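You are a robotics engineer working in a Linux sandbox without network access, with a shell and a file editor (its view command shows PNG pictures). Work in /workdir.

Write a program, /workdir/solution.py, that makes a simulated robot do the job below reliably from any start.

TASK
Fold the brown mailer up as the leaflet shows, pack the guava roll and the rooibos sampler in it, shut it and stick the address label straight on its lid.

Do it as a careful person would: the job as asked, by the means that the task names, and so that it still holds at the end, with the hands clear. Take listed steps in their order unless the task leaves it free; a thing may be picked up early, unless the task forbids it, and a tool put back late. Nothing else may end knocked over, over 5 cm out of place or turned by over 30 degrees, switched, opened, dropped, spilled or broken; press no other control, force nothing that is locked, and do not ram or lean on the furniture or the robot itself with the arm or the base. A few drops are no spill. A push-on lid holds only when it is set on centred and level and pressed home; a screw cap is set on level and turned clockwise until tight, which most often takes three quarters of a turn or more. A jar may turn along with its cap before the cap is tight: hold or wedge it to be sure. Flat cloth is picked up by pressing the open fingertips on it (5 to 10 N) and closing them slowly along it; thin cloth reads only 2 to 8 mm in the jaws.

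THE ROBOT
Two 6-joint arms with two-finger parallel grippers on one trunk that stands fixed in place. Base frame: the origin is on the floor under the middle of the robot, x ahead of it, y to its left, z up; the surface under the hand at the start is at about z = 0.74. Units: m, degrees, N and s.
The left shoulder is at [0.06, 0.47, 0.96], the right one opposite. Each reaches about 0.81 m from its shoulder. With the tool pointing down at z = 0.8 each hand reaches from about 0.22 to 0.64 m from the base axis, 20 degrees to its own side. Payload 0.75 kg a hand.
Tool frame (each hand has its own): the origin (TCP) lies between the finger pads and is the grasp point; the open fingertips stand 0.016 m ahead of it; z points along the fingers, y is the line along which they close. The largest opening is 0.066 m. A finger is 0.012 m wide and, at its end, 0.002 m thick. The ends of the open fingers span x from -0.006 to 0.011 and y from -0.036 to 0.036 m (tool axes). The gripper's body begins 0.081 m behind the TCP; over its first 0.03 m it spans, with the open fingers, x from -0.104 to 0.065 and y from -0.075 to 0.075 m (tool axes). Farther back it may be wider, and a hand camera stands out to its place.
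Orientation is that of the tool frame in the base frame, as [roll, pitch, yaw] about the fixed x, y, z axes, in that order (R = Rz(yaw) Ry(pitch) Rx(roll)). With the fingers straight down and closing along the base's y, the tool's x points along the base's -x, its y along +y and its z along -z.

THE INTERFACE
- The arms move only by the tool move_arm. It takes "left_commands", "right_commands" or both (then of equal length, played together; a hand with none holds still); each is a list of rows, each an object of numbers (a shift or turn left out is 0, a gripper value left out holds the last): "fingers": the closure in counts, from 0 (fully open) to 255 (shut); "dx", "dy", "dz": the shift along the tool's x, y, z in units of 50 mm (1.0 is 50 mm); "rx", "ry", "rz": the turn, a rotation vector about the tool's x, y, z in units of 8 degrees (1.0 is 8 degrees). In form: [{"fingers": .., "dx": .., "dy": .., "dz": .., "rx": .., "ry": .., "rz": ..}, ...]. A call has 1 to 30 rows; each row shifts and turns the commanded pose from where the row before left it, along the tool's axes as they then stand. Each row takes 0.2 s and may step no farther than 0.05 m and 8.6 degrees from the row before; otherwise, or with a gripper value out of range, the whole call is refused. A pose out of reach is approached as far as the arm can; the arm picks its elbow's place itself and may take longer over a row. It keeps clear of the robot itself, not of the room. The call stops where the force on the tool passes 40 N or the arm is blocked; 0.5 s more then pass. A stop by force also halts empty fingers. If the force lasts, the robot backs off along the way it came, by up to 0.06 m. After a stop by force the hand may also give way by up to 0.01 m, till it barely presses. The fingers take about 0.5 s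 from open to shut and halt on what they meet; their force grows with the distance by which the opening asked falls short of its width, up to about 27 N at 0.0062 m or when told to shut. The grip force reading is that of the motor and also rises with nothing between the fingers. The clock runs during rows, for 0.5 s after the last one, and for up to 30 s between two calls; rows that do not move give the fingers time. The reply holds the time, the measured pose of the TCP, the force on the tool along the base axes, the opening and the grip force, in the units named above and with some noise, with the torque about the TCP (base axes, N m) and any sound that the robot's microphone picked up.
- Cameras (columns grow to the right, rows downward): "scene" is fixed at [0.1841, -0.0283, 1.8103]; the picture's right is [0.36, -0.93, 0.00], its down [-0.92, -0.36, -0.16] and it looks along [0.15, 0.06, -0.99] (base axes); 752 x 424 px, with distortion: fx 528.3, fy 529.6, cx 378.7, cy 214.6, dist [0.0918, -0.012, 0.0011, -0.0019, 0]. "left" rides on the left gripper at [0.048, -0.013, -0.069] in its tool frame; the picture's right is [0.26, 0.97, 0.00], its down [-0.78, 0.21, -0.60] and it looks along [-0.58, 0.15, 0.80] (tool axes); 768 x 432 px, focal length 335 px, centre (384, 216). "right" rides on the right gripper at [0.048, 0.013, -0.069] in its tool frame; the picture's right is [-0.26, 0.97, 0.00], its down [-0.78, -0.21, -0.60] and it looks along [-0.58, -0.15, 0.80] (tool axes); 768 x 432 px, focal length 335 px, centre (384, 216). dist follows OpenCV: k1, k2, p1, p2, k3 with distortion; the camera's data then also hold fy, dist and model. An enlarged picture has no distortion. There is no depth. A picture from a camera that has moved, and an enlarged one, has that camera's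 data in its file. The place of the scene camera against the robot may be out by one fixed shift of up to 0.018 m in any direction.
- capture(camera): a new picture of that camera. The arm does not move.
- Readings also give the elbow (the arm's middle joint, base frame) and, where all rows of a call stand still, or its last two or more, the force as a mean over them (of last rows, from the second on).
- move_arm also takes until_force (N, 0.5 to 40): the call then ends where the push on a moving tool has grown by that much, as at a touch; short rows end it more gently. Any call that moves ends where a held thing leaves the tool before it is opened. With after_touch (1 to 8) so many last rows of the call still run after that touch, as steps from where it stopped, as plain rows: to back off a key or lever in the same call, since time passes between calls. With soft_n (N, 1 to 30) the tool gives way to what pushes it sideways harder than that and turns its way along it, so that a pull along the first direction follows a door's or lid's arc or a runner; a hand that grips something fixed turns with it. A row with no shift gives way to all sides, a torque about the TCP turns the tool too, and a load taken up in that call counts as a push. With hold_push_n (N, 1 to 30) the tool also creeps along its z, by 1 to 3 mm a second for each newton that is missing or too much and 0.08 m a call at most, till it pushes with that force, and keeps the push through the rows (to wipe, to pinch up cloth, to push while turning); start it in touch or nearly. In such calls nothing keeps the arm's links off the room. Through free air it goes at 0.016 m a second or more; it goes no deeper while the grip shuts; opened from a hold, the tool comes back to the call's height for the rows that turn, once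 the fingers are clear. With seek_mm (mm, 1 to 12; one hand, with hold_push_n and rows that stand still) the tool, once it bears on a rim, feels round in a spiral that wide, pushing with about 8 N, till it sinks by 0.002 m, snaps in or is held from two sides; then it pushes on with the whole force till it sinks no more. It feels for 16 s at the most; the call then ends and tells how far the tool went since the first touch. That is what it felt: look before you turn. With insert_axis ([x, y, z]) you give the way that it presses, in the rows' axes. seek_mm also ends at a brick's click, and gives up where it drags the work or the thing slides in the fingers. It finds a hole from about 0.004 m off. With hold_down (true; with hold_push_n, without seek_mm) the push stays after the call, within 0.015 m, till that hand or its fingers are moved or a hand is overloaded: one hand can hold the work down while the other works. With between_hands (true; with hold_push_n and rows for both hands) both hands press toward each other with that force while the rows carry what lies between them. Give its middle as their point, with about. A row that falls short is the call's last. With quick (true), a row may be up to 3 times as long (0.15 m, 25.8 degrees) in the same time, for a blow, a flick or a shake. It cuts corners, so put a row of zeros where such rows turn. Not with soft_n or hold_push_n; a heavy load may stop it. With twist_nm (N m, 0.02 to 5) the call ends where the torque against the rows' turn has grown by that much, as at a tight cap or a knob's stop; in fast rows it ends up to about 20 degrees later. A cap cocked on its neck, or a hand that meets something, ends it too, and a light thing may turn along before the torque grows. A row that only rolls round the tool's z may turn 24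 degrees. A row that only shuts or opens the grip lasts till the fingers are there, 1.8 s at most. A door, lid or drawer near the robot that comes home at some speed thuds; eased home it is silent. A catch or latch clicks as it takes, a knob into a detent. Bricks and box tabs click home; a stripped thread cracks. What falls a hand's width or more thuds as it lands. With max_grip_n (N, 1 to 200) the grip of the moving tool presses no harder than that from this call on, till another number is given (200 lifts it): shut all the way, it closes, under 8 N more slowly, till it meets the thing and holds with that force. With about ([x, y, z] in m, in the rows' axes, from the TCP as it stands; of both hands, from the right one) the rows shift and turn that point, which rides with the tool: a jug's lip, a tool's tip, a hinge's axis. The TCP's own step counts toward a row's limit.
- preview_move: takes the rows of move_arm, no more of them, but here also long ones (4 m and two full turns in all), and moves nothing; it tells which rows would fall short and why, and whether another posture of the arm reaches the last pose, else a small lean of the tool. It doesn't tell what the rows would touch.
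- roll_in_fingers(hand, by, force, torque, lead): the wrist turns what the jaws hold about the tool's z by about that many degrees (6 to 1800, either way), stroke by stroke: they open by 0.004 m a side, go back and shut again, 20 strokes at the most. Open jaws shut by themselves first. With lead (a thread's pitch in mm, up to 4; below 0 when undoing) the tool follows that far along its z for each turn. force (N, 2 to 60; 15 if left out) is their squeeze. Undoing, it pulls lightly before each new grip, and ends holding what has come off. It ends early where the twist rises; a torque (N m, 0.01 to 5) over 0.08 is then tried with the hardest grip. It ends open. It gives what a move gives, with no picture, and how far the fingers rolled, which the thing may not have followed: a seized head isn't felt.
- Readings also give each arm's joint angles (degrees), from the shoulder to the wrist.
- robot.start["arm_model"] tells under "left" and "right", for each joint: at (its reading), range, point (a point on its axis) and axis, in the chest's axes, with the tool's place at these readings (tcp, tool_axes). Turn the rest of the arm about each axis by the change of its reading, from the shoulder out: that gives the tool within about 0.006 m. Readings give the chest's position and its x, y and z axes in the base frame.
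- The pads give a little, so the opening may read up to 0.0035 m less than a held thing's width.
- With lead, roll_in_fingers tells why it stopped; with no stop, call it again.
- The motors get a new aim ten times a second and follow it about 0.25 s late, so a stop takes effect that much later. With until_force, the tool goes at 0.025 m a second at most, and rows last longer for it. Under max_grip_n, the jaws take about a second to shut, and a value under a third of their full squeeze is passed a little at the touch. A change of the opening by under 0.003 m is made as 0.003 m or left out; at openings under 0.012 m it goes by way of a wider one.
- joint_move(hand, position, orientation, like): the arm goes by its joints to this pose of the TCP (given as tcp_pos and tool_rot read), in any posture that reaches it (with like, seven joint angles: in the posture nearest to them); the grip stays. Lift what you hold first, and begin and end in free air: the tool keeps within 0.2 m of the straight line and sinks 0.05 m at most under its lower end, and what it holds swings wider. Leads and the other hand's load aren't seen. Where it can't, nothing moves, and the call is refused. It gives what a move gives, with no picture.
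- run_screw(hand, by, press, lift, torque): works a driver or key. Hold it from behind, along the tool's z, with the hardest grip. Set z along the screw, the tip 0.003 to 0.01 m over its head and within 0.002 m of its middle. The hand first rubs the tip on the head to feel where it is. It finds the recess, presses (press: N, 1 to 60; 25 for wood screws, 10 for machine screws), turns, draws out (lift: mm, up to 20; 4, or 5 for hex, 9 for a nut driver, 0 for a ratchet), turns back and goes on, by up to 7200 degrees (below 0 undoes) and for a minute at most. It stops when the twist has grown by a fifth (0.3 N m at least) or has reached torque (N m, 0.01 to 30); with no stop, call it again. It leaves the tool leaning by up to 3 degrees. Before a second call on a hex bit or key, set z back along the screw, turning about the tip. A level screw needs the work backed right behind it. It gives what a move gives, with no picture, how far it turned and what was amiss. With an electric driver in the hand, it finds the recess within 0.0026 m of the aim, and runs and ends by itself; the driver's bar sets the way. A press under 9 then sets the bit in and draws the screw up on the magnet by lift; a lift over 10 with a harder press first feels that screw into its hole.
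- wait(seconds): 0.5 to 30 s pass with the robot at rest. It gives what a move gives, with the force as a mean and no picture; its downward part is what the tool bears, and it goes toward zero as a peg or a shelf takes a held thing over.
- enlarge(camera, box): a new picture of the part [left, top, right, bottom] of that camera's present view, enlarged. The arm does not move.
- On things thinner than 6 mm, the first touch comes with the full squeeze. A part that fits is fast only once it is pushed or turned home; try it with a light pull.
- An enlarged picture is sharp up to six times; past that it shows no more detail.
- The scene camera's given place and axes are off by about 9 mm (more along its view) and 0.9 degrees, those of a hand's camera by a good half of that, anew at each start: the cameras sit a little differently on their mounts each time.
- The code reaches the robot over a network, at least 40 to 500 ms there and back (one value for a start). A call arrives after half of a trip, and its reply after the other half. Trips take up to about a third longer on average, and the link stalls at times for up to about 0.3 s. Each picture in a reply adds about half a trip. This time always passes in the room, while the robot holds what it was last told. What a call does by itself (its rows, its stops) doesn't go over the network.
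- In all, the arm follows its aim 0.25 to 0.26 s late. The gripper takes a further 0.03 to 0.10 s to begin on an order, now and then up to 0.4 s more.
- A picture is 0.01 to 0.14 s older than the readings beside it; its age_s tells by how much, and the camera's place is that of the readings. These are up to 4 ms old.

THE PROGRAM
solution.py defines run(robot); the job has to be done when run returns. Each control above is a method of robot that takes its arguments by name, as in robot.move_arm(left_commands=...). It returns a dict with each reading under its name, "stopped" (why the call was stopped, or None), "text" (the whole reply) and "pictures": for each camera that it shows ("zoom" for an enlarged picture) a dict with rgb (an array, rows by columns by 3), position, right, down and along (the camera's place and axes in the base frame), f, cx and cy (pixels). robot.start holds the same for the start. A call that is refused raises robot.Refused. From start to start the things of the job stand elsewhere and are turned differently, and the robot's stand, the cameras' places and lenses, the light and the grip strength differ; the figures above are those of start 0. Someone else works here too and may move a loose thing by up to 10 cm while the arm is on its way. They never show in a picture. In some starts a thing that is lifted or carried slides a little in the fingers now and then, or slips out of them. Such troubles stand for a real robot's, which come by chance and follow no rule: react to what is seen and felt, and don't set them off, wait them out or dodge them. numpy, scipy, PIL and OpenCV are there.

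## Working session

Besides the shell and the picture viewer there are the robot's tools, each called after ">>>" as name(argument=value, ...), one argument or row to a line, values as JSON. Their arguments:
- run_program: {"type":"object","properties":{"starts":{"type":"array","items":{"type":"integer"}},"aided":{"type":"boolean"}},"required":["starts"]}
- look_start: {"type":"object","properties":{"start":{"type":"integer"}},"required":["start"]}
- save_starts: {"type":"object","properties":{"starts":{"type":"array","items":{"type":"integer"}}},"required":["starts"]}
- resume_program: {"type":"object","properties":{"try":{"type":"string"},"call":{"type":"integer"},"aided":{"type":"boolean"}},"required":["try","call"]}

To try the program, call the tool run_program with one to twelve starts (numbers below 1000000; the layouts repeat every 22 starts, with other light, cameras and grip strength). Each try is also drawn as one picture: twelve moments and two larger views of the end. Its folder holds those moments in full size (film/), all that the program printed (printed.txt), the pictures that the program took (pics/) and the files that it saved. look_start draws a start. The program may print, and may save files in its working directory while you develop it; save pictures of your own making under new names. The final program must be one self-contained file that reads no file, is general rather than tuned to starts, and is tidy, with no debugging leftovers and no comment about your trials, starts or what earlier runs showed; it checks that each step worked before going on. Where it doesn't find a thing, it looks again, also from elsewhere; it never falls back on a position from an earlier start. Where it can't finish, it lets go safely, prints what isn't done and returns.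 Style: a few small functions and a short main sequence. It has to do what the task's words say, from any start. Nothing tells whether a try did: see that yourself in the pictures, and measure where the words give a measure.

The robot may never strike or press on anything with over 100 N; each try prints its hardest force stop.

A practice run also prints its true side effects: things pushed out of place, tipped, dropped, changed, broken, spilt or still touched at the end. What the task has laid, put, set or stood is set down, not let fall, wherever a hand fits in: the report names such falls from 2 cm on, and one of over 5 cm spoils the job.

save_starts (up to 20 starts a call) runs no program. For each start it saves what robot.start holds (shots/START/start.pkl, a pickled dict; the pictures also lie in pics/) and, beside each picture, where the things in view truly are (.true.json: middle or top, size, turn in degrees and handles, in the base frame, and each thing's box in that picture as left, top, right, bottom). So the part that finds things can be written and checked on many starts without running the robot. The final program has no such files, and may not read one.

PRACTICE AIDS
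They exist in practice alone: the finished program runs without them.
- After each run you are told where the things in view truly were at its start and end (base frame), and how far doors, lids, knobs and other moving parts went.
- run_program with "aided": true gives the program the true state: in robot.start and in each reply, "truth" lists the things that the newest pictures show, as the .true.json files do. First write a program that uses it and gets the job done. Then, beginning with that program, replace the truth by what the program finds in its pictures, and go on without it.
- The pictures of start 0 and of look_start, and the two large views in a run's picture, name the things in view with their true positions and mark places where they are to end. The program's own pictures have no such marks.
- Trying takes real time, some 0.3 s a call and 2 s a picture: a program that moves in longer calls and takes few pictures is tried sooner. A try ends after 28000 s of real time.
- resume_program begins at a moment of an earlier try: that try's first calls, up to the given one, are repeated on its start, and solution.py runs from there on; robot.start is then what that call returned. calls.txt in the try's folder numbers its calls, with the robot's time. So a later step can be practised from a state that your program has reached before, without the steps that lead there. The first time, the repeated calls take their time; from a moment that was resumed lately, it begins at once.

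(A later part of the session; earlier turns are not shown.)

```bash
cd /workdir && cat src/i_label.py src/z_main.py; cat dev2.py; cat stub.py; cat tr.sh; cat summ.py
```

```text
# ---------------------------------------------------------------- the label

LABEL = Thing("address label", RIGHT, [(white_looks, block(60, 82, 75, 75.2)),
                                       (dark_looks, placed(pose(42 * Y), block(120, 118, 0, 75)))], range(-48, 49, 6))
DABBING = inward(LEFT, -10, 35)
LAID_LABEL = Thing("address label", LEFT, [(pale_looks, block(60, 82, 60.5, 60.7))], range(-32, 33, 4))


def label_grip(v, height, gap, pitch=72):
    """Fingers pitched down toward the label's front end, the nearer one's tip at v."""
    return tip_at((0, v, height), spin(-X * pitch) @ tool_axes(Y, X), gap, -Y), gap


def peel_label(b):
    """Turns up the end of the label that overhangs its feeder, pinches it and peels the label off."""
    at = b.find(LABEL)
    lacking = BODY_FRONT + 45 - carry(at, -41 * Y)[0]
    if lacking > 8:
        b.shove(RIGHT, carry(at, (-46, -17, 58)), at[:3, 1] * min(lacking + 12, 48), 0)
        at = b.find(LABEL)
    b.fly({RIGHT: moved(pose(40 * X), label_grip(-45, 135, OPEN))}, at)
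    if not b.spot(LABEL, at, (30, 30)):
        raise Trouble("the label has been moved")
    at = b.places[LABEL]
    b.go({RIGHT: [label_grip(-48, 95, 60), label_grip(-48, 75, 60)]}, at, stride=10, rest=1)
    b.settle(RIGHT)
    pinch = [(-48, 63, 60), (-38, 63, 60), (-33, 75, 50), (-29, 84, 30), (-28, 86, 0)]
    b.go({RIGHT: [label_grip(*numbers) for numbers in pinch]}, at, stride=3, rest=2)
    b.go({RIGHT: [label_grip(-18, 112, 0), label_grip(5, 160, 0)]}, at, stride=5)


def label_on_lid(b):
    """The label's pose in the mailer's frame."""
    if not b.spot(LAID_LABEL, b.box, (42, 30), b.scene_view(b.box, 260, 200), least=0.35):
        raise Trouble("the label is not on the lid")
    return inverse(b.box) @ b.places[LAID_LABEL]


def lay_label(b):
    """Lays the label loosely on the lid till it is seen to lie straight in the middle; returns the frame of its grip."""
    frame = b.box
    for tries_left in (2, 1, 0):
        b.go({RIGHT: label_grip(-22, 135, 0, 26)}, frame, stride=15, rest=1)
        b.settle(RIGHT)
        b.go({RIGHT: [label_grip(v, height, 0, 26) for v, height in ((-17, 92), (-20, 78), (-22, 66))]}, frame, stride=3)
        off = label_on_lid(b)
        if not tries_left or abs(yaw_of(off)) < 2.5 and np.linalg.norm(off[:2, 3]) < 8:
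            return frame
        frame = b.box @ inverse(off) @ inverse(b.box) @ frame


def dab(b, places):
    """Presses the label onto the lid at these places along it, and stays on the last."""
    for v in places:
        b.go({LEFT: [pose(10 * Z) @ inverse(b.box) @ b.arms[LEFT].goal, tip_at((0, v, 70), DABBING)]}, stride=15)
        b.go({LEFT: tip_at((0, v, 60), DABBING)}, stride=3, push=-5 * Z)


def stick_label(b):
    b.look()
    if LAID_LABEL not in b.places:
        peel_label(b)
        frame = lay_label(b)
        b.fly({LEFT: (tip_at((-40, 30, 110), DABBING), 0)})
        dab(b, (34, 23, 12))
        b.go({RIGHT: label_grip(-22, 66, 16, 26)}, frame, rest=1)
        b.guide({RIGHT: [label_grip(-45, 70, 16, 26), label_grip(-62, 85, 16, 26)]}, frame=frame, stride=3)
        b.lift(RIGHT, 70)
        b.stand_by(RIGHT)
        b.look()
    dab(b, (2, -8, -18, -27, -36))
    b.let_go(LEFT)
    b.look()
    if abs(yaw_of(label_on_lid(b))) > 6:
        raise Trouble("the label is askew")
# ---------------------------------------------------------------- the job

def make_room(b):
    """Finds the loose things, and pushes a pack aside where it lies in the way of the folding."""
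    b.find(LABEL)
    for thing in (GUAVA, ROOIBOS):
        rim = thing.rim(b.find(thing))
        free = [aside for aside in range(0, 300, 5)
                if all(clearance(rim + aside * Y, flat_pose(x, y, -90), room) > 3
                       for x, y, _, room in (FLAT_STAGE, SIDE_STAGE[LEFT]))]
        if free and free[0] > 0:
            shove_pack(b, thing, (free[0] + 15) * Y)


STEPS = [
    ("find the mailer", Bench.survey, FIRST_SURVEY),
    ("find the other things and make room", make_room),
    ("lay the mailer square", square_up),
    ("measure the mailer", Bench.survey, SECOND_SURVEY),
    ("raise the back wall", raise_back_wall),
    ("raise the front wall", raise_front_wall),
    ("fold the left side", fold_side, LEFT),
    ("make room on the right", shift, SIDE_STAGE[RIGHT]),
    ("fold the right side", fold_side, RIGHT),
    ("set the tray between the hands", shift, PACKING_STAGE),
    ("pack the guava roll", pack, GUAVA, 40, 9, 3, 19),
    ("pack the rooibos sampler", pack, ROOIBOS, 46, 16, 20, 23),
    ("fold the flap and the wings", fold_lid_edges),
    ("shut the lid", shut_lid),
    ("stick the label on", stick_label),
]


def attempt(b, what, step, *details):
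    """Tries a step up to four times, with the hands drawn clear after each failure."""
    for _ in range(4):
        try:
            step(b, *details)
            return True
        except (Trouble, b.robot.Refused) as trouble:
            print(f"Trying to {what}: {trouble}")
        for side in SIDES:
            with suppress(Trouble, b.robot.Refused):
                b.let_go(side)
    return False


def run(robot):
    bench = Bench(robot)
    for done, step in enumerate(STEPS):
        if not attempt(bench, *step):
            print("Not done:", "; ".join(what for what, *_ in STEPS[done:]))
            return
    print("The mailer is folded, packed, shut and labelled.")
"""live harness for the integrated program: traces against truth (never used for control), checkpoints"""
import sys,pickle,os,traceback,time,types
sys.path.insert(0,'/workdir')
import build
TEXT=build.text(); open('sol.py','w').write(TEXT); sol=types.ModuleType('sol'); sys.modules['sol']=sol; exec(compile(TEXT,'sol.py','exec'),sol.__dict__)
from sol import *
np.set_printoptions(suppress=True,linewidth=200,precision=1)
SHORT={'right':'R','left':'L','front':'f','back':'b','outer':'o','inner':'i','wall':'W','ear':'E','top':'T','lid':'Lid','wing':'G','tuck':'Tuck','flap':''}
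def nm(k): return k if isinstance(k,str) else k[0]+''.join(('L' if x<0 else 'R') if i==0 and k[0]!='wall' else ('f' if x<0 else 'b') for i,x in enumerate(k[1:]))
def I(v): return '('+','.join(f'{x:.0f}' for x in v)+')'
PREVIEW=True
class Proxy:
    def __init__(s,robot): s._r=robot; s.n=0; s.start=robot.start; s.Refused=robot.Refused; s.truth={}; s.note(robot.start); s.extra=''
    def note(s,r):
        s.seen=[t['name'] for t in r.get('truth',[])]
        for t in r.get('truth',[]): s.truth[t['name']]=dict(t,n=s.n)
    def __getattr__(s,k):
        f=getattr(s._r,k)
        def g(**kw):
            s.n+=1; r=f(**kw)
            if k!='preview_move': s.note(r)
            if k=='move_arm': s.extra+=''.join(' >>'+l[:90] for l in r['text'].split('\n') if not l.startswith(('time','left','right','chest','stop')))+(f" STOP {r['stopped']}" if r['stopped'] else '')
            return r
        return g
def true_box(P):
    tr=P.truth; m=tr['brown mailer']; c=np.array(m['centre'][:2]); zs=[]
    for k,v in {' left outer wall':(-93.3,0),' right outer wall':(93.3,0),' front wall':(0,-56.6),' back wall':(0,56.6)}.items():
        t=tr.get('brown mailer'+k)
        if t and 'pivot' in t and t['n']>=P.n-3: zs.append(((np.array(t['pivot'][:2])-c)@[1,1j])*np.conj(complex(*v)))
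    yaw=np.degrees(np.angle(sum(zs))) if zs else m['yaw']
    return flat_pose(*c*1000,yaw if abs(wrap(yaw-m['yaw']))<.8 else m['yaw'])
def site():
    fs=[f for f in traceback.extract_stack() if f.filename=='sol.py' and f.name not in('go','fly','move','swing','attempt','lift','play','jaws','wait')]
    return '>'.join(f'{f.name[:9]}:{f.lineno}' for f in fs[-1:])
class Dev(Bench):
    def log(s,*a):
        with open('trace.txt','a') as f: print(s.robot.n,*a,file=f)
    def true_angles(s,age=0):
        o={}
        for k,t in s.robot.truth.items():
            if t['n']<s.robot.n-age or 'now' not in t or not k.startswith('brown'): continue
            w=k.split(); o[''.join(SHORT[x] for x in w[2:]).replace('LidG','G')]=round(t['now'])
        return o
    def say(s,sides):
        o=[]; B=inverse(s.box)
        for k in sides: o.append(f"{'LR'[k>0]}{I(carry(B@s.where(k),TIP))}e{I(carry(B@s.where(k),TIP)-carry(B@s.arms[k].goal,TIP))}F{I(B[:3,:3]@s.read(k,'wrist_force'))}g{s.opening(k):.1f}")
        if 'brown mailer' in s.robot.seen:
            m=s.robot.truth['brown mailer']; o.append('B'+I([*carry(B,np.array(m['centre'])*1000-TABLE),wrap(m['yaw']-yaw_of(s.box))])+(f"t{m['tilt']}" if m['tilt'] else ''))
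        a={k:v for k,v in s.true_angles().items() if abs(v-s.last.get(k,0))>=3}; s.last.update(a)
        s.log(site(),*o,*[f'{k}={v}' for k,v in sorted(a.items())],s.robot.extra); s.robot.extra=''
    def play(s,rows,**k):
        if PREVIEW:
            r=s.robot.preview_move(**{s.arms[x].name+'_commands':rows[x][:30] for x in rows})
            if 'every row is in reach' not in r: s.robot.extra+=' SHORT '+r['text'][:300].replace('\n',' / ')
        try: Bench.play(s,rows,**k)
        finally: s.say(rows); s.played=s.robot.n
    def move(s,*a,**k):
        try: Bench.move(s,*a,**k)
        finally: save(s,f'/{s.robot.n}')
    def wait(s,t): Bench.wait(s,t); s.say(())
    def keep(s,kind,views,**k):
        os.makedirs('looks',exist_ok=True)
        pickle.dump(dict(kind=kind,site=site(),views=[(cv2.imencode('.jpg',(v.rgb*v.gain).clip(0,255)[...,::-1].round().astype(np.uint8),[1,97,cv2.IMWRITE_JPEG_SAMPLING_FACTOR,cv2.IMWRITE_JPEG_SAMPLING_FACTOR_444])[1],v.pose,v.focal,v.centre) for v in views],truth=s.robot.truth,n=s.robot.n,hands={k:(s.where(k),s.opening(k)) for k in SIDES},**k),open(f'looks/{s.robot.n:04}.pkl','wb'))
    def hand_view(s,side): v=Bench.hand_view(s,side); s.recent=s.recent[-2:]+[v]; return v
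    def scene_view(s,*a): v=Bench.scene_view(s,*a); s.recent=s.recent[-2:]+[v]; return v
    def look(s,*a,**k):
        before=s.box,dict(s.angles); t=time.process_time(); r=None
        try: r=Bench.look(s,*a,**k)
        finally:
            T=true_box(s.robot) if s.robot.truth else before[0]; s.keep('look',s.recent,before=before,after=(s.box,dict(s.angles)),args=a,true=T)
            s.log(site(),'LOOK',nudge_of(inverse(T)@s.box)[[0,1,5]],r and round(r,2),*[f'{nm(n)}={v:.0f}' for n,v in s.angles.items() if n[0] not in('ear','top')],'|',*[f'{k}={v}' for k,v in sorted(s.true_angles(3).items()) if abs(v)>2])
        save(s,f'/{s.robot.n}'); return r
    def spot(s,thing,around,span,*more,**kw):
        r=Bench.spot(s,thing,around,span,*more,**kw); t=s.robot.truth.get(thing.name); s.keep('spot',[s.recent[-1],*more],thing=thing.name,around=around,span=span,at=s.places.get(thing) if r else None)
        s.log(site(),'SPOT',thing.name[:5],r,*([I([*s.places[thing][:2,3],yaw_of(s.places[thing])])] if r else []),*(['true',I([*np.array(t['centre'])*1000-TABLE,t['yaw'],t['tilt']])] if t else [])); return r
    def calibrate(s,shots):
        try: Bench.calibrate(s,shots)
        finally: s.keep('cal',[v for _,v,_ in shots],q=[(k,q) for k,_,q in shots],box=s.box)
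        s.log('CAL',*(nudge_of(inverse(true_box(s.robot))@s.box)[[0,1,5]].round(1) if s.robot.truth else []),*[a.joint_errors[0] for a in s.arms.values()],MIS[-1])
MIS=[]; _adjust=sol.adjust
def adjust_(*a): r=_adjust(*a); MIS.append(r[1]); return r
sol.adjust=adjust_
THINGS={t.name:t for t in(GUAVA,ROOIBOS,LABEL)}
def save(b,k):
    os.makedirs('ck',exist_ok=True)
    d={x:y for x,y in b.__dict__.items() if x not in('robot','reply','recent','scene','cameras')}; d['gains']={k:v.gain for k,v in b.cameras.items()}; d['places']={t.name:p for t,p in b.places.items()}
    pickle.dump((d,b.robot.n,b.robot.truth,{x:y for x,y in b.reply.items() if x not in('pictures','truth')},(b.scene.pose,b.scene.focal,b.scene.centre)),open(f'ck{k}.pkl','wb'))
def load(robot,path):
    d,n,tr,rp,sc=pickle.load(open(path,'rb')); b=Dev.__new__(Dev); b.__dict__.update(d); b.robot=Proxy(robot); b.robot.n=n; b.robot.truth=tr; b.reply=robot.start if 'left_joint angles' in robot.start else rp; b.places={THINGS[k]:p for k,p in b.places.items()}
    b.scene=View.__new__(View); b.scene.pose,b.scene.focal,b.scene.centre=sc; b.scene.rgb=np.zeros((424,752,3))
    b.cameras={k:b.scene if k=='scene' else View.__new__(View) for k in('scene','left','right')}
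    for k,v in b.cameras.items(): v.gain=d.get('gains',{}).get(k,np.ones(3,np.float32))
    return b
def runner(last=99,resume=None,only=None,then=None):
    def run(robot):
        if resume: b=load(robot,f'/workdir/runs/{resume[0]}/ck{resume[1]}.pkl')
        else: b=Dev(Proxy(robot)); b.last={}
        b.recent=[]; sol.print=lambda *a:(print(b.robot.n,*a),b.log('!!',*a))
        if only: only(b)
        if only and then is None: return
        for k,step in enumerate(sol.STEPS):
            if k<(then if then is not None else resume[1] if resume else 0): continue
            save(b,k); b.log(f'## {k} {step[0]} t={b.reply["time"]:.0f} box',I([*b.box[:2,3],yaw_of(b.box)]))
            if k>last: return
            if not attempt(b,*step): print('FAILED',k,step[0]); return
        print('DONE')
    return run
def here(): return int(os.getcwd().split('start')[-1].split('_')[0])
def from_run(run,k,**kw): return runner(resume=(f'{run}_start{here()}',k),**kw)
SPLIT=()
def _go(s,ways,frame=None,**k):
    if sys._getframe(1).f_code.co_name in SPLIT and all(isinstance(w,list) for w in ways.values()):
        for ends in zip(*ways.values()): Bench.go(s,dict(zip(ways,ends)),frame,**k)
    else: Bench.go(s,ways,frame,**k)
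Dev.go=_go
def once():
    global attempt
    def attempt(b,what,step,*d):
        try: step(b,*d); return True
        except Trouble as t: sol.print(f'Trying to {what}: {t}')
import sys; sys.path.insert(0,'/workdir')
from dev2 import *
run=runner()
#!/bin/sh
# tr.sh RUN START FROM TO
awk -v a=$3 -v b=$4 '$1>=a && $1<=b' /workdir/runs/$1_start$2/trace.txt | grep -v " stand_by" | sed -e 's/(the readings[^)]*)//; s/; the commanded.*//; s/the force on the tool passed its limit//; s/outerL.*innerR=[0-9]*//; s/^\([0-9]*\) \([a-z_]\{1,6\}\)[a-z_]*:/\1 \2:/' | cut -c1-${5:-200}
import sys,glob,re
for d in sorted(glob.glob(f'runs/{sys.argv[1]}_*')):
    L=open(d+'/trace.txt').read().split('\n'); s=int(d.split('start')[1]); out=[]; step=''
    for l in L:
        w=l.split()
        if '##' in w: step=w[2]
        elif '!!' in w: out.append(f"{w[0]}[{step}] "+re.sub(r'\(the readings.*?\)|; the commanded.*|the force on the tool passed its limit|stopped in ','',l.split(': ',1)[-1]))
        elif 'LOOK' in w:
            e=[float(x) for x in l.split('[')[1].split(']')[0].split()]; seen=l.split(']')[1].split()[0]
            if max(abs(e[0]),abs(e[1]))>6 or abs(e[2])>1.5 or seen=='None' or float(seen)<.6: out.append(f'{w[0]}[{step}] LOOK{e} {seen}')
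        elif 'thud' in l: out.append(f'{w[0]}[{step}] thud')
    print(f'== {s} (L{s%22}) step {step} n={L[-2].split()[0]}', open(d+'/printed.txt').read().strip().split('\n')[-1][:60] if glob.glob(d+'/printed.txt') else '')
    for o in out[:int(sys.argv[2]) if len(sys.argv)>2 else 9]: print('   ',o[:110])
```

```bash
cd /workdir && python summ.py 074 12
```

```text
== 220 (L0) step 12 n=996 FAILED 12 fold the flap and the wings
    557[8] its tabs have not clicked home
    616[8] its tabs have not clicked home
    673[8] its tabs have not clicked home
    900[12] the fingers do not have the wing folded against the lid
    950[12] a pose is out of the right arm's reach
    965[12] row 22 (right hand): the held thing left the tool
    985[12] the fingers do not have the lid
== 223 (L3) step 12 n=912 FAILED 12 fold the flap and the wings
    166[4] the fingers do not have the wing
    218[4] the fingers do not have the wing
    785[12] the fingers do not have the wing folded against the lid
    827[12] the fingers do not have the wing folded against the lid
    876[12] a pose is out of the right arm's reach
    902[12] the fingers do not have the lid
== 224 (L4) step 12 n=837 FAILED 12 fold the flap and the wings
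    686[12] the fingers do not have the wing folded against the lid
    728[12] the fingers do not have the wing folded against the lid
    770[12] the fingers do not have the wing folded against the lid
    820[12] a pose is out of the right arm's reach
== 226 (L6) step 12 n=820 FAILED 12 fold the flap and the wings
    130[4] LOOK[-1.5, 6.8, -0.2] 0.91
    145[4] LOOK[-1.6, 7.1, -0.2] 0.8
    194[4] LOOK[-1.4, 7.2, -0.3] 0.92
    211[4] LOOK[-0.3, 7.7, -0.2] 0.73
    216[4] LOOK[-1.0, 8.7, -0.5] 0.79
    242[4] LOOK[-2.3, 6.8, 0.2] 0.96
    255[5] LOOK[-2.3, 7.1, -0.0] 0.88
    277[5] LOOK[-2.1, 6.6, -0.2] 0.97
    280[6] LOOK[-2.1, 6.7, -0.2] 0.97
    295[6] LOOK[-2.2, 6.3, -0.3] 0.81
    345[6] LOOK[-0.9, 6.4, 0.3] 0.78
    406[6] LOOK[-2.0, 6.4, -0.2] 1.0
== 227 (L7) step 12 n=925 FAILED 12 fold the flap and the wings
    128[4] LOOK[5.0, 7.6, -0.9] 0.91
    139[4] LOOK[4.9, 8.2, -0.7] 0.79
    186[4] LOOK[5.7, 7.3, -0.4] 0.92
    205[4] LOOK[6.1, 8.0, -0.9] 0.75
    210[4] LOOK[6.2, 8.7, -0.9] 0.79
    236[4] LOOK[4.8, 8.5, -0.4] 0.98
    251[5] LOOK[4.1, 8.5, -0.2] 0.86
    273[5] LOOK[5.2, 7.7, -0.6] 0.96
    276[6] LOOK[5.2, 7.8, -0.6] 0.96
    289[6] LOOK[5.1, 8.4, -0.4] 0.81
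    339[6] LOOK[4.7, 8.6, -0.7] 0.74
    361[6] LOOK[4.0, 7.4, -0.3] 0.78
== 228 (L8) step 14 n=859 DONE
    682[12] the fingers do not have the wing folded against the lid
== 229 (L9) step 14 n=893 DONE
    677[12] the fingers do not have the wing folded against the lid
    792[14] the label is not on the lid
== 230 (L10) step 14 n=924 DONE
    739[12] the fingers do not have the wing folded against the lid
    835[14] LOOK[-6.3, -0.0, 0.4] 0.98
== 231 (L11) step 6 n=671 FAILED 6 fold the left side
    92[2] the mailer did not come along
    211[4] the fingers do not have the wing
    306[4] LOOK[-1.9, -4.3, -0.7] 0.59
    495[6] row 1 (left hand):  at 40 N 
    558[6] LOOK[0.3, -6.4, -0.1] 0.99
    558[6] its tabs have not clicked home
    569[6] LOOK[0.3, -6.3, -0.1] 0.99
    582[6] LOOK[-0.0, -6.2, -0.6] 0.82
    613[6] its tabs have not clicked home
    659[6] row 1 (left hand):  at 40 N 
== 233 (L13) step 6 n=846 FAILED 6 fold the left side
    176[4] the fingers do not have the wing
    226[4] the fingers do not have the wing
    531[6] its tabs have not clicked home
    630[6] its tabs have not clicked home
    737[6] its tabs have not clicked home
    838[6] its tabs have not clicked home
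== 234 (L14) step 4 n=331 FAILED 4 raise the back wall
    105[2] the mailer did not come along
    250[4] LOOK[-1.1, 1.2, 0.2] 0.53
    269[4] LOOK[-0.6, 7.2, -1.4] None
    269[4] the mailer is not to be made out
    286[4] LOOK[0.2, 1.6, 0.2] 0.56
    299[4] LOOK[0.2, -11.4, 0.4] None
    299[4] the mailer is not to be made out
    312[4] LOOK[0.7, -7.4, 1.8] None
    312[4] the mailer is not to be made out
    323[4] LOOK[0.7, -7.4, 1.8] None
    323[4] the mailer is not to be made out
== 235 (L15) step 14 n=906 DONE
    80[2] the mailer did not come along
    203[4] the fingers do not have the wing
    307[4] LOOK[1.2, 0.9, -1.6] 0.79
```

```bash
cd /workdir && for s in 220 223 224 226 227 228 229 230 235; do echo "== $s"; grep -n "pinch_win" runs/074_start$s/trace.txt | cut -d: -f2- | cut -c1-150 | head -4; done
```

```text
== 220
898 pinch_win:1346 R(109,90,128)e(-2,-4,-1)F(7,-15,2)g40.0 B(2,1,1,-0) 
900 pinch_win:1347 R(47,56,132)e(2,4,3)F(8,-9,6)g0.0 B(-4,-12,1,-7) LG=9 RG=13 
940 pinch_win:1346 R(112,92,129)e(1,-2,0)F(9,-6,3)g40.0 B(-4,2,1,-1) 
942 pinch_win:1347 R(47,54,127)e(2,2,-1)F(21,-7,9)g5.2 B(-14,1,2,-2) RG=172 
== 223
783 pinch_win:1346 R(109,93,128)e(-2,-1,-0)F(7,-13,2)g40.0 B(1,3,1,0) 
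785 pinch_win:1347 R(45,56,131)e(0,4,2)F(8,-8,6)g0.0 B(-5,-10,1,-7) LG=9 RG=8 
825 pinch_win:1346 R(111,91,128)e(0,-2,-0)F(9,-6,3)g40.0 B(-2,3,1,-0) 
827 pinch_win:1347 R(52,59,124)e(8,7,-5)F(36,-6,11)g0.0 B(-35,2,6,-3)t4 LG=10 RG=25 
== 224
684 pinch_win:1346 R(111,93,128)e(0,-1,-1)F(7,-12,4)g40.0 B(4,1,2,0) 
686 pinch_win:1347 R(64,75,125)e(20,23,-3)F(28,-10,7)g0.0 B(-15,12,4,0)t3 LG=12 RG=34 
726 pinch_win:1346 R(112,93,129)e(1,-0,1)F(10,-12,4)g40.0 B(-0,2,1,-0) 
728 pinch_win:1347 R(49,58,131)e(4,6,3)F(12,-7,6)g0.0 B(-7,-4,1,-5) LG=7 
== 226
682 pinch_win:1346 R(109,90,128)e(-1,-4,-1)F(7,-15,2)g40.0 B(1,-8,1,1) 
684 pinch_win:1347 R(43,55,132)e(-1,3,3)F(7,-9,6)g0.0 B(-5,-22,1,-7) LG=13 RG=5 
724 pinch_win:1346 R(111,92,129)e(0,-2,0)F(8,-8,3)g40.0 B(0,-7,1,-0) 
726 pinch_win:1347 R(44,54,129)e(-0,2,0)F(8,-4,7)g0.0 B(-7,-19,1,-7) LG=12 RG=8 
== 227
812 pinch_win:1346 R(111,94,128)e(0,0,-0)F(7,-14,3)g40.0 B(-3,-7,1,1) 
814 pinch_win:1347 R(47,59,132)e(2,7,3)F(7,-9,6)g0.0 B(-8,-20,1,-5) RG=9 
854 pinch_win:1346 R(109,92,131)e(-2,-2,3)F(8,-7,3)g40.0 B(-5,-9,1,1) 
856 pinch_win:1347 R(44,55,130)e(-1,3,2)F(21,-7,9)g5.2 B(-17,-10,2,-1) RG=172 
== 228
680 pinch_win:1346 R(112,93,127)e(1,-1,-1)F(5,-14,3)g40.0 B(2,4,1,1) 
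682 pinch_win:1347 R(51,58,130)e(6,6,1)F(8,-8,5)g0.0 B(-3,-3,1,-4) RG=23 bW=91 
720 pinch_win:1346 R(111,93,129)e(1,-1,1)F(7,-10,3)g40.0 B(-0,4,1,-0) 
722 pinch_win:1347 R(49,54,128)e(4,3,-1)F(18,-10,9)g5.3 B(-7,4,2,-1)t1 RG=172 
== 229
675 pinch_win:1346 R(108,92,127)e(-3,-2,-2)F(6,-14,3)g40.2 B(-3,4,1,0) 
677 pinch_win:1347 R(67,71,123)e(22,19,-5)F(32,-11,7)g0.0 B(-19,12,5,0)t4 LG=8 Lid=4 RG=35 
716 pinch_win:1346 R(109,93,127)e(-1,-1,-1)F(8,-11,4)g40.2 B(-4,3,1,0) 
718 pinch_win:1347 R(46,56,129)e(1,4,1)F(18,-13,8)g5.9 B(-11,4,2,0) RG=172 
== 230
737 pinch_win:1346 R(112,92,127)e(1,-1,-1)F(8,-15,3)g40.0 B(3,-2,1,0) 
739 pinch_win:1347 R(52,62,128)e(8,10,-0)F(11,-7,7)g0.0 B(-4,-5,2,-5) RG=23 
779 pinch_win:1346 R(112,92,127)e(1,-2,-1)F(8,-9,4)g40.0 B(2,-1,1,-0) 
781 pinch_win:1347 R(49,56,126)e(5,4,-2)F(21,-10,9)g5.2 B(-8,-0,2,-1)t1 RG=172 
== 235
771 pinch_win:1346 R(112,92,127)e(1,-1,-1)F(6,-13,3)g39.9 B(-0,-0,1,1) 
773 pinch_win:1347 R(51,54,127)e(7,2,-2)F(16,-12,8)g5.7 B(-6,1,2,-0) RG=172 
779 pinch_win:1346 L(-111,92,127)e(-1,-1,-2)F(-7,-15,3)g40.1 B(-11,-2,2,-1) 
781 pinch_win:1347 L(-52,58,127)e(-8,6,-1)F(-16,-12,7)g6.3 B(-4,3,2,-0) LG=172 
```

```bash
cd /workdir && ls runs | tail -60 | tr '\n' ' '; for d in runs/07[0-3]_*; do r=$(grep "pinch_win" $d/trace.txt | cut -c1-120 | head -4); [ -n "$r" ] && echo "== $d" && echo "$r"; done; ./tr.sh 074 220 865 905; ./tr.sh 074 229 645 745
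```

```text
050_start21 051_start21 052_start21 053_start21 054_start21 055_start21 057_start11 057_start17 057_start2 057_start21 057_start44 057_start5 057_start9 058_start12 058_start2 058_start21 059_start21 060_start21 061_start21 062_start21 063_start110 063_start111 063_start112 063_start115 063_start116 063_start122 063_start127 063_start129 064_start21 065_start110 065_start111 065_start112 065_start115 065_start122 065_start129 066_start115 067_start115 068_start115 069_start110 070_start110 070_start111 070_start112 070_start115 070_start122 070_start129 071_start112 072_start112 073_start112 074_start220 074_start223 074_start224 074_start226 074_start227 074_start228 074_start229 074_start230 074_start231 074_start233 074_start234 074_start235 == runs/071_start112
734 pinch_win:1327 R(112,93,127)e(2,-1,-1)F(6,-13,3)g40.1 B(2,-4,2,-2) 
736 pinch_win:1328 R(52,57,126)e(7,5,-2)F(15,-12,7)g5.1 B(-7,6,2,-2) RG=172 
742 pinch_win:1327 L(-111,90,126)e(0,-3,-3)F(-5,-14,4)g40.5 B(-15,4,2,-3) 
744 pinch_win:1328 L(-52,56,127)e(-8,4,-2)F(-15,-10,8)g7.1 B(-6,5,2,-0) LG=172 
== runs/072_start112
751 pinch_win:1330 R(110,94,129)e(-0,0,0)F(4,-8,3)g40.1 B(1,3,2,0) 
753 pinch_win:1331 R(51,59,128)e(6,7,-1)F(13,-8,5)g6.1 B(-5,7,2,-1) RG=172 
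761 pinch_win:1330 L(-110,93,127)e(0,-1,-2)F(-6,-13,3)g39.8 B(-11,3,2,-2) 
763 pinch_win:1331 L(-51,56,128)e(-7,4,-1)F(-14,-12,7)g7.1 B(-5,5,2,0) LG=172 
== runs/073_start112
751 pinch_win:1330 R(111,93,128)e(0,-1,-0)F(6,-13,3)g40.1 B(2,3,1,-1) 
753 pinch_win:1331 R(52,56,127)e(8,4,-1)F(16,-13,7)g5.1 B(-5,5,2,-2) RG=172 
761 pinch_win:1330 L(-110,93,126)e(1,-1,-3)F(-6,-12,2)g40.5 B(-12,2,2,-2) 
763 pinch_win:1331 L(-51,57,127)e(-7,5,-2)F(-16,-11,7)g7.1 B(-3,6,2,-1) LG=172 
865 pack:1303 L(2,15,37)e(2,3,3)F(-1,-0,5)g55.1 B(-1,2,1,0) 
867 pack:1304 L(-1,-20,103)e(-1,-2,-2)F(16,8,-4)g55.1 B(-1,2,1,0) 
869 seen_i:1282 L(-46,-24,103)e(-1,-0,-2)F(14,6,-3)g66.0 B(-1,2,1,0) 
870 seen_i:1283 SPOT rooib True (409,37,-88) true (410,39,29,-88,0)
872 seen_i:1284 L(-131,-34,103)e(-1,-1,-1)F(12,7,-3)g66.0 B(-1,2,1,0) 
874 ## 12 fold the flap and the wings t=1135 box (392,38,-89)
877 fold_l:1353 LOOK [ 1.2 -1.5 -0. ] 0.97 wallb=89 lid=-0 wallf=89 wingL=15  | LG=14 LWT=88 LfE=90 LiW=91 LoW=90 RWT=83 RbE=90 RfE=90 RiW=96 RoW=90
880 fold_f:1331 L(-165,58,139)e(-0,-1,-1)F(-3,-11,3)g34.0 R(34,92,247)e(4,2,-2)F(14,-23,-6)g0.0 B(-1,2,1,0) 
882 fold_f:1332 L(-60,54,140)e(-0,-3,-1)F(-5,-12,4)g28.0 B(-1,2,1,0) 
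884 fold_f:1333 L(-59,54,140)e(1,-2,-1)F(-5,-8,3)g1.8 B(-1,-0,2,-1) LG=6 bW=90 
886 fold_f:1335 R(-0,74,211)e(-0,-1,2)F(16,-21,-2)g0.0 B(-1,-0,2,-1) 
888 fold_f:1337 R(-12,29,147)e(-12,-11,20)F(4,-6,14)g0.0 B(-2,5,3,2)t2 Tuck=132 
889 fold_f:1338 B(-2,6,3,2)t2 
891 fold_f:1339 R(149,12,192)e(-1,-2,-0)F(-7,12,-3)g0.0 B(-1,4,1,0) Tuck=79 
894 fold_f:1341 LOOK [-1.8 -2.3  0. ] 0.92 wallb=89 lid=2 wallf=90 wingL=8  flap=76 | LG=6 LWT=88 LbE=90 LfE=90 LiW=91 LoW=90 RWT=83 Tuck=79 bW=90
896 fold_l:1355 R(154,91,128)e(-1,-3,-1)F(5,-17,1)g40.0 B(2,1,1,-0) 
898 pinch_:1346 R(109,90,128)e(-2,-4,-1)F(7,-15,2)g40.0 B(2,1,1,-0) 
900 pinch_:1347 R(47,56,132)e(2,4,3)F(8,-9,6)g0.0 B(-4,-12,1,-7) LG=9 RG=13 
900 !! Trying to fold the flap and the wings: the fingers do not have the wing folded against the lid
902 let_go:796 L(-56,51,140)e(1,-5,-1)F(-7,-9,3)g2.4 B(-4,-12,1,-7) 
904 let_go:798 L(-55,53,141)e(2,-2,0)F(-2,-3,3)g27.4 B(-4,-12,1,-7) RG=9 
646 seen_i:1282 L(-44,-24,104)e(1,-1,-1)F(16,8,-4)g65.9 B(-3,3,1,0) 
647 seen_i:1283 SPOT rooib True (404,13,-90) true (407,17,29,-89,0)
649 seen_i:1284 L(-128,-33,103)e(2,1,-2)F(12,7,-3)g65.9 B(-3,3,1,0) 
651 ## 12 fold the flap and the wings t=829 box (389,14,-89)
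654 fold_l:1353 LOOK [ 3.1 -3.8 -0.2] 0.95 wallb=89 lid=-0 wallf=89 wingL=14  | LG=13 LWT=80 LfE=90 LiW=99 LoW=90 RWT=93 RbE=90 RfE=90 RiW=86 RoW=90
657 fold_f:1331 L(-164,59,138)e(1,-1,-2)F(-3,-11,2)g33.9 R(37,92,247)e(7,2,-2)F(11,-19,-3)g0.0 B(-3,4,1,0) 
659 fold_f:1332 L(-60,54,139)e(0,-2,-1)F(-6,-11,5)g28.1 B(-3,4,1,0) 
661 fold_f:1333 L(-58,55,139)e(2,-2,-1)F(-4,-9,4)g2.0 B(-3,3,2,0) LG=5 
663 fold_f:1335 R(1,74,207)e(1,-1,-2)F(0,2,5)g0.0 B(-3,2,1,0) 
665 fold_f:1337 R(-12,31,145)e(-12,-8,18)F(3,-5,13)g0.0 B(-5,9,4,2)t3 Lid=4 Tuck=133 
666 fold_f:1338 B(-4,10,4,3)t3 
668 fold_f:1339 R(148,10,191)e(-2,-4,-1)F(-6,12,-4)g0.0 B(-3,8,1,1) Lid=1 Tuck=79 
671 fold_f:1341 LOOK [ 2.8 -3.8 -0.4] 0.91 wallb=89 lid=2 wallf=90 wingL=5  flap=80 | LG=5 LWT=80 LbE=90 LfE=90 LiW=99 LoW=90 RWT=93 Tuck=79 bW=90
673 fold_l:1355 R(153,91,127)e(-2,-3,-2)F(3,-15,2)g40.2 B(-3,4,1,0) 
675 pinch_:1346 R(108,92,127)e(-3,-2,-2)F(6,-14,3)g40.2 B(-3,4,1,0) 
677 pinch_:1347 R(67,71,123)e(22,19,-5)F(32,-11,7)g0.0 B(-19,12,5,0)t4 LG=8 Lid=4 RG=35 
677 !! Trying to fold the flap and the wings: the fingers do not have the wing folded against the lid
679 let_go:796 L(-75,69,139)e(-16,16,-1)F(-18,1,6)g2.0 B(-20,13,5,0)t3 
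681 let_go:798 L(-58,52,139)e(1,-1,-1)F(-3,-3,3)g26.9 B(-33,2,1,-8) Lid=1 RG=18 Tuck=75 
683 let_go:800 L(-126,51,167)e(3,-3,-2)F(6,12,-7)g26.9 B(-33,2,1,-8) 
687 let_go:796 R(43,51,128)e(-2,-1,-1)F(5,-9,5)g0.0 B(-33,2,1,-8) 
689 let_go:800 R(116,47,139)e(-3,-5,-2)F(-5,11,-8)g0.0 B(-33,2,1,-8) 
695 fold_l:1353 LOOK [ 4.1 -4.4 -0.2] 0.88 wallb=87 lid=5 wallf=90 wingL=10  flap=76 | LG=8 LWT=80 LbE=90 LfE=90 LiW=99 LoW=90 RG=17 RWT=93 RoW=90 Tuck=75
698 fold_f:1331 L(-163,56,140)e(2,-3,-1)F(-2,-10,3)g33.9 R(30,90,248)e(0,0,-1)F(14,-16,-2)g0.0 B(-4,4,1,0) 
700 fold_f:1332 L(-59,53,140)e(1,-3,-1)F(-5,-11,4)g28.1 B(-4,4,1,0) 
702 fold_f:1333 L(-58,55,140)e(2,-2,-1)F(-4,-11,4)g2.0 B(-4,3,1,0) 
704 fold_f:1335 R(-1,75,209)e(-1,-0,0)F(-1,3,5)g0.0 B(-4,2,1,0) 
706 fold_f:1337 R(-11,27,144)e(-11,-13,16)F(7,-7,11)g0.0 B(-7,11,4,3)t2 LG=4 Tuck=131 
707 fold_f:1338 B(-7,11,3,3)t2 Lid=4 
709 fold_f:1339 R(148,13,191)e(-2,-1,-1)F(-8,10,-4)g0.0 B(-4,7,1,1) Lid=1 Tuck=79 
712 fold_f:1341 LOOK [ 4.3 -3.3 -0.2] 0.81 wallb=89 lid=2 wallf=90 wingL=8  flap=81 | LG=5 LWT=80 LbE=90 LfE=90 LiW=99 LoW=90 RG=17 RWT=93 Tuck=79 bW=90
714 fold_l:1355 R(152,90,127)e(-3,-4,-2)F(4,-12,2)g40.2 B(-4,3,1,0) 
716 pinch_:1346 R(109,93,127)e(-1,-1,-1)F(8,-11,4)g40.2 B(-4,3,1,0) 
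718 pinch_:1347 R(46,56,129)e(1,4,1)F(18,-13,8)g5.9 B(-11,4,2,0) RG=172 
720 fold_l:1357 L(-56,51,139)e(3,-2,-2)F(-5,-10,2)g28.1 B(-15,4,2,-1) 
722 fold_l:1358 L(-144,91,128)e(1,-3,-1)F(-3,-16,1)g39.8 B(-15,4,2,-1) 
724 pinch_:1346 L(-111,92,126)e(-1,-2,-3)F(-4,-17,2)g39.8 B(-15,4,2,-1) 
726 pinch_:1347 L(-49,54,128)e(-5,2,-0)F(-11,-11,6)g7.8 B(-12,4,2,1) LG=172 
728 fold_l:1360 L(-49,2,94)e(-4,5,1)F(-7,5,6)g7.8 R(44,3,95)e(-0,6,3)F(8,2,7)g5.9 B(-13,10,1,0) Lid=56 
729 fold_l:1361 B(-13,10,1,0) 
731 fold_l:1362 L(-49,24,118)e(-4,4,0)F(-6,-1,-3)g7.8 R(45,26,120)e(0,5,2)F(6,-2,-2)g5.9 B(-13,8,1,0) Lid=28 
733 fold_l:1364 L(-148,8,111)e(2,-1,-2)F(3,10,-7)g65.5 R(148,9,112)e(-2,-1,-1)F(-7,7,-9)g65.9 B(-13,9,1,0) LG=104 RG=104 
735 ## 13 shut the lid t=978 box (392,43,-95)
738 shut_l:1375 LOOK [ 3.6 -3.5 -0.1] 0.99 wallb=90 lid=27 wallf=90 wingL=97  flap=78 wingR=105 | LG=104 LWT=80 LbE=90 LfE=90 LiW=99 LoW=90 RG=104 RWT=93 RfE=90 RiW=86 RoW=90
740 shut_l:1376 R(117,21,165)e(2,3,1)F(9,-12,0)g65.9 B(-4,3,1,0) 
742 shut_l:1377 R(14,12,134)e(-1,4,-0)F(-17,19,-3)g65.9 B(-4,4,1,0) Tuck=82 
744 shut_l:1382 R(15,-1,127)e(-0,2,-0)F(-17,17,-3)g65.9 B(-4,4,1,0) Lid=34 
```

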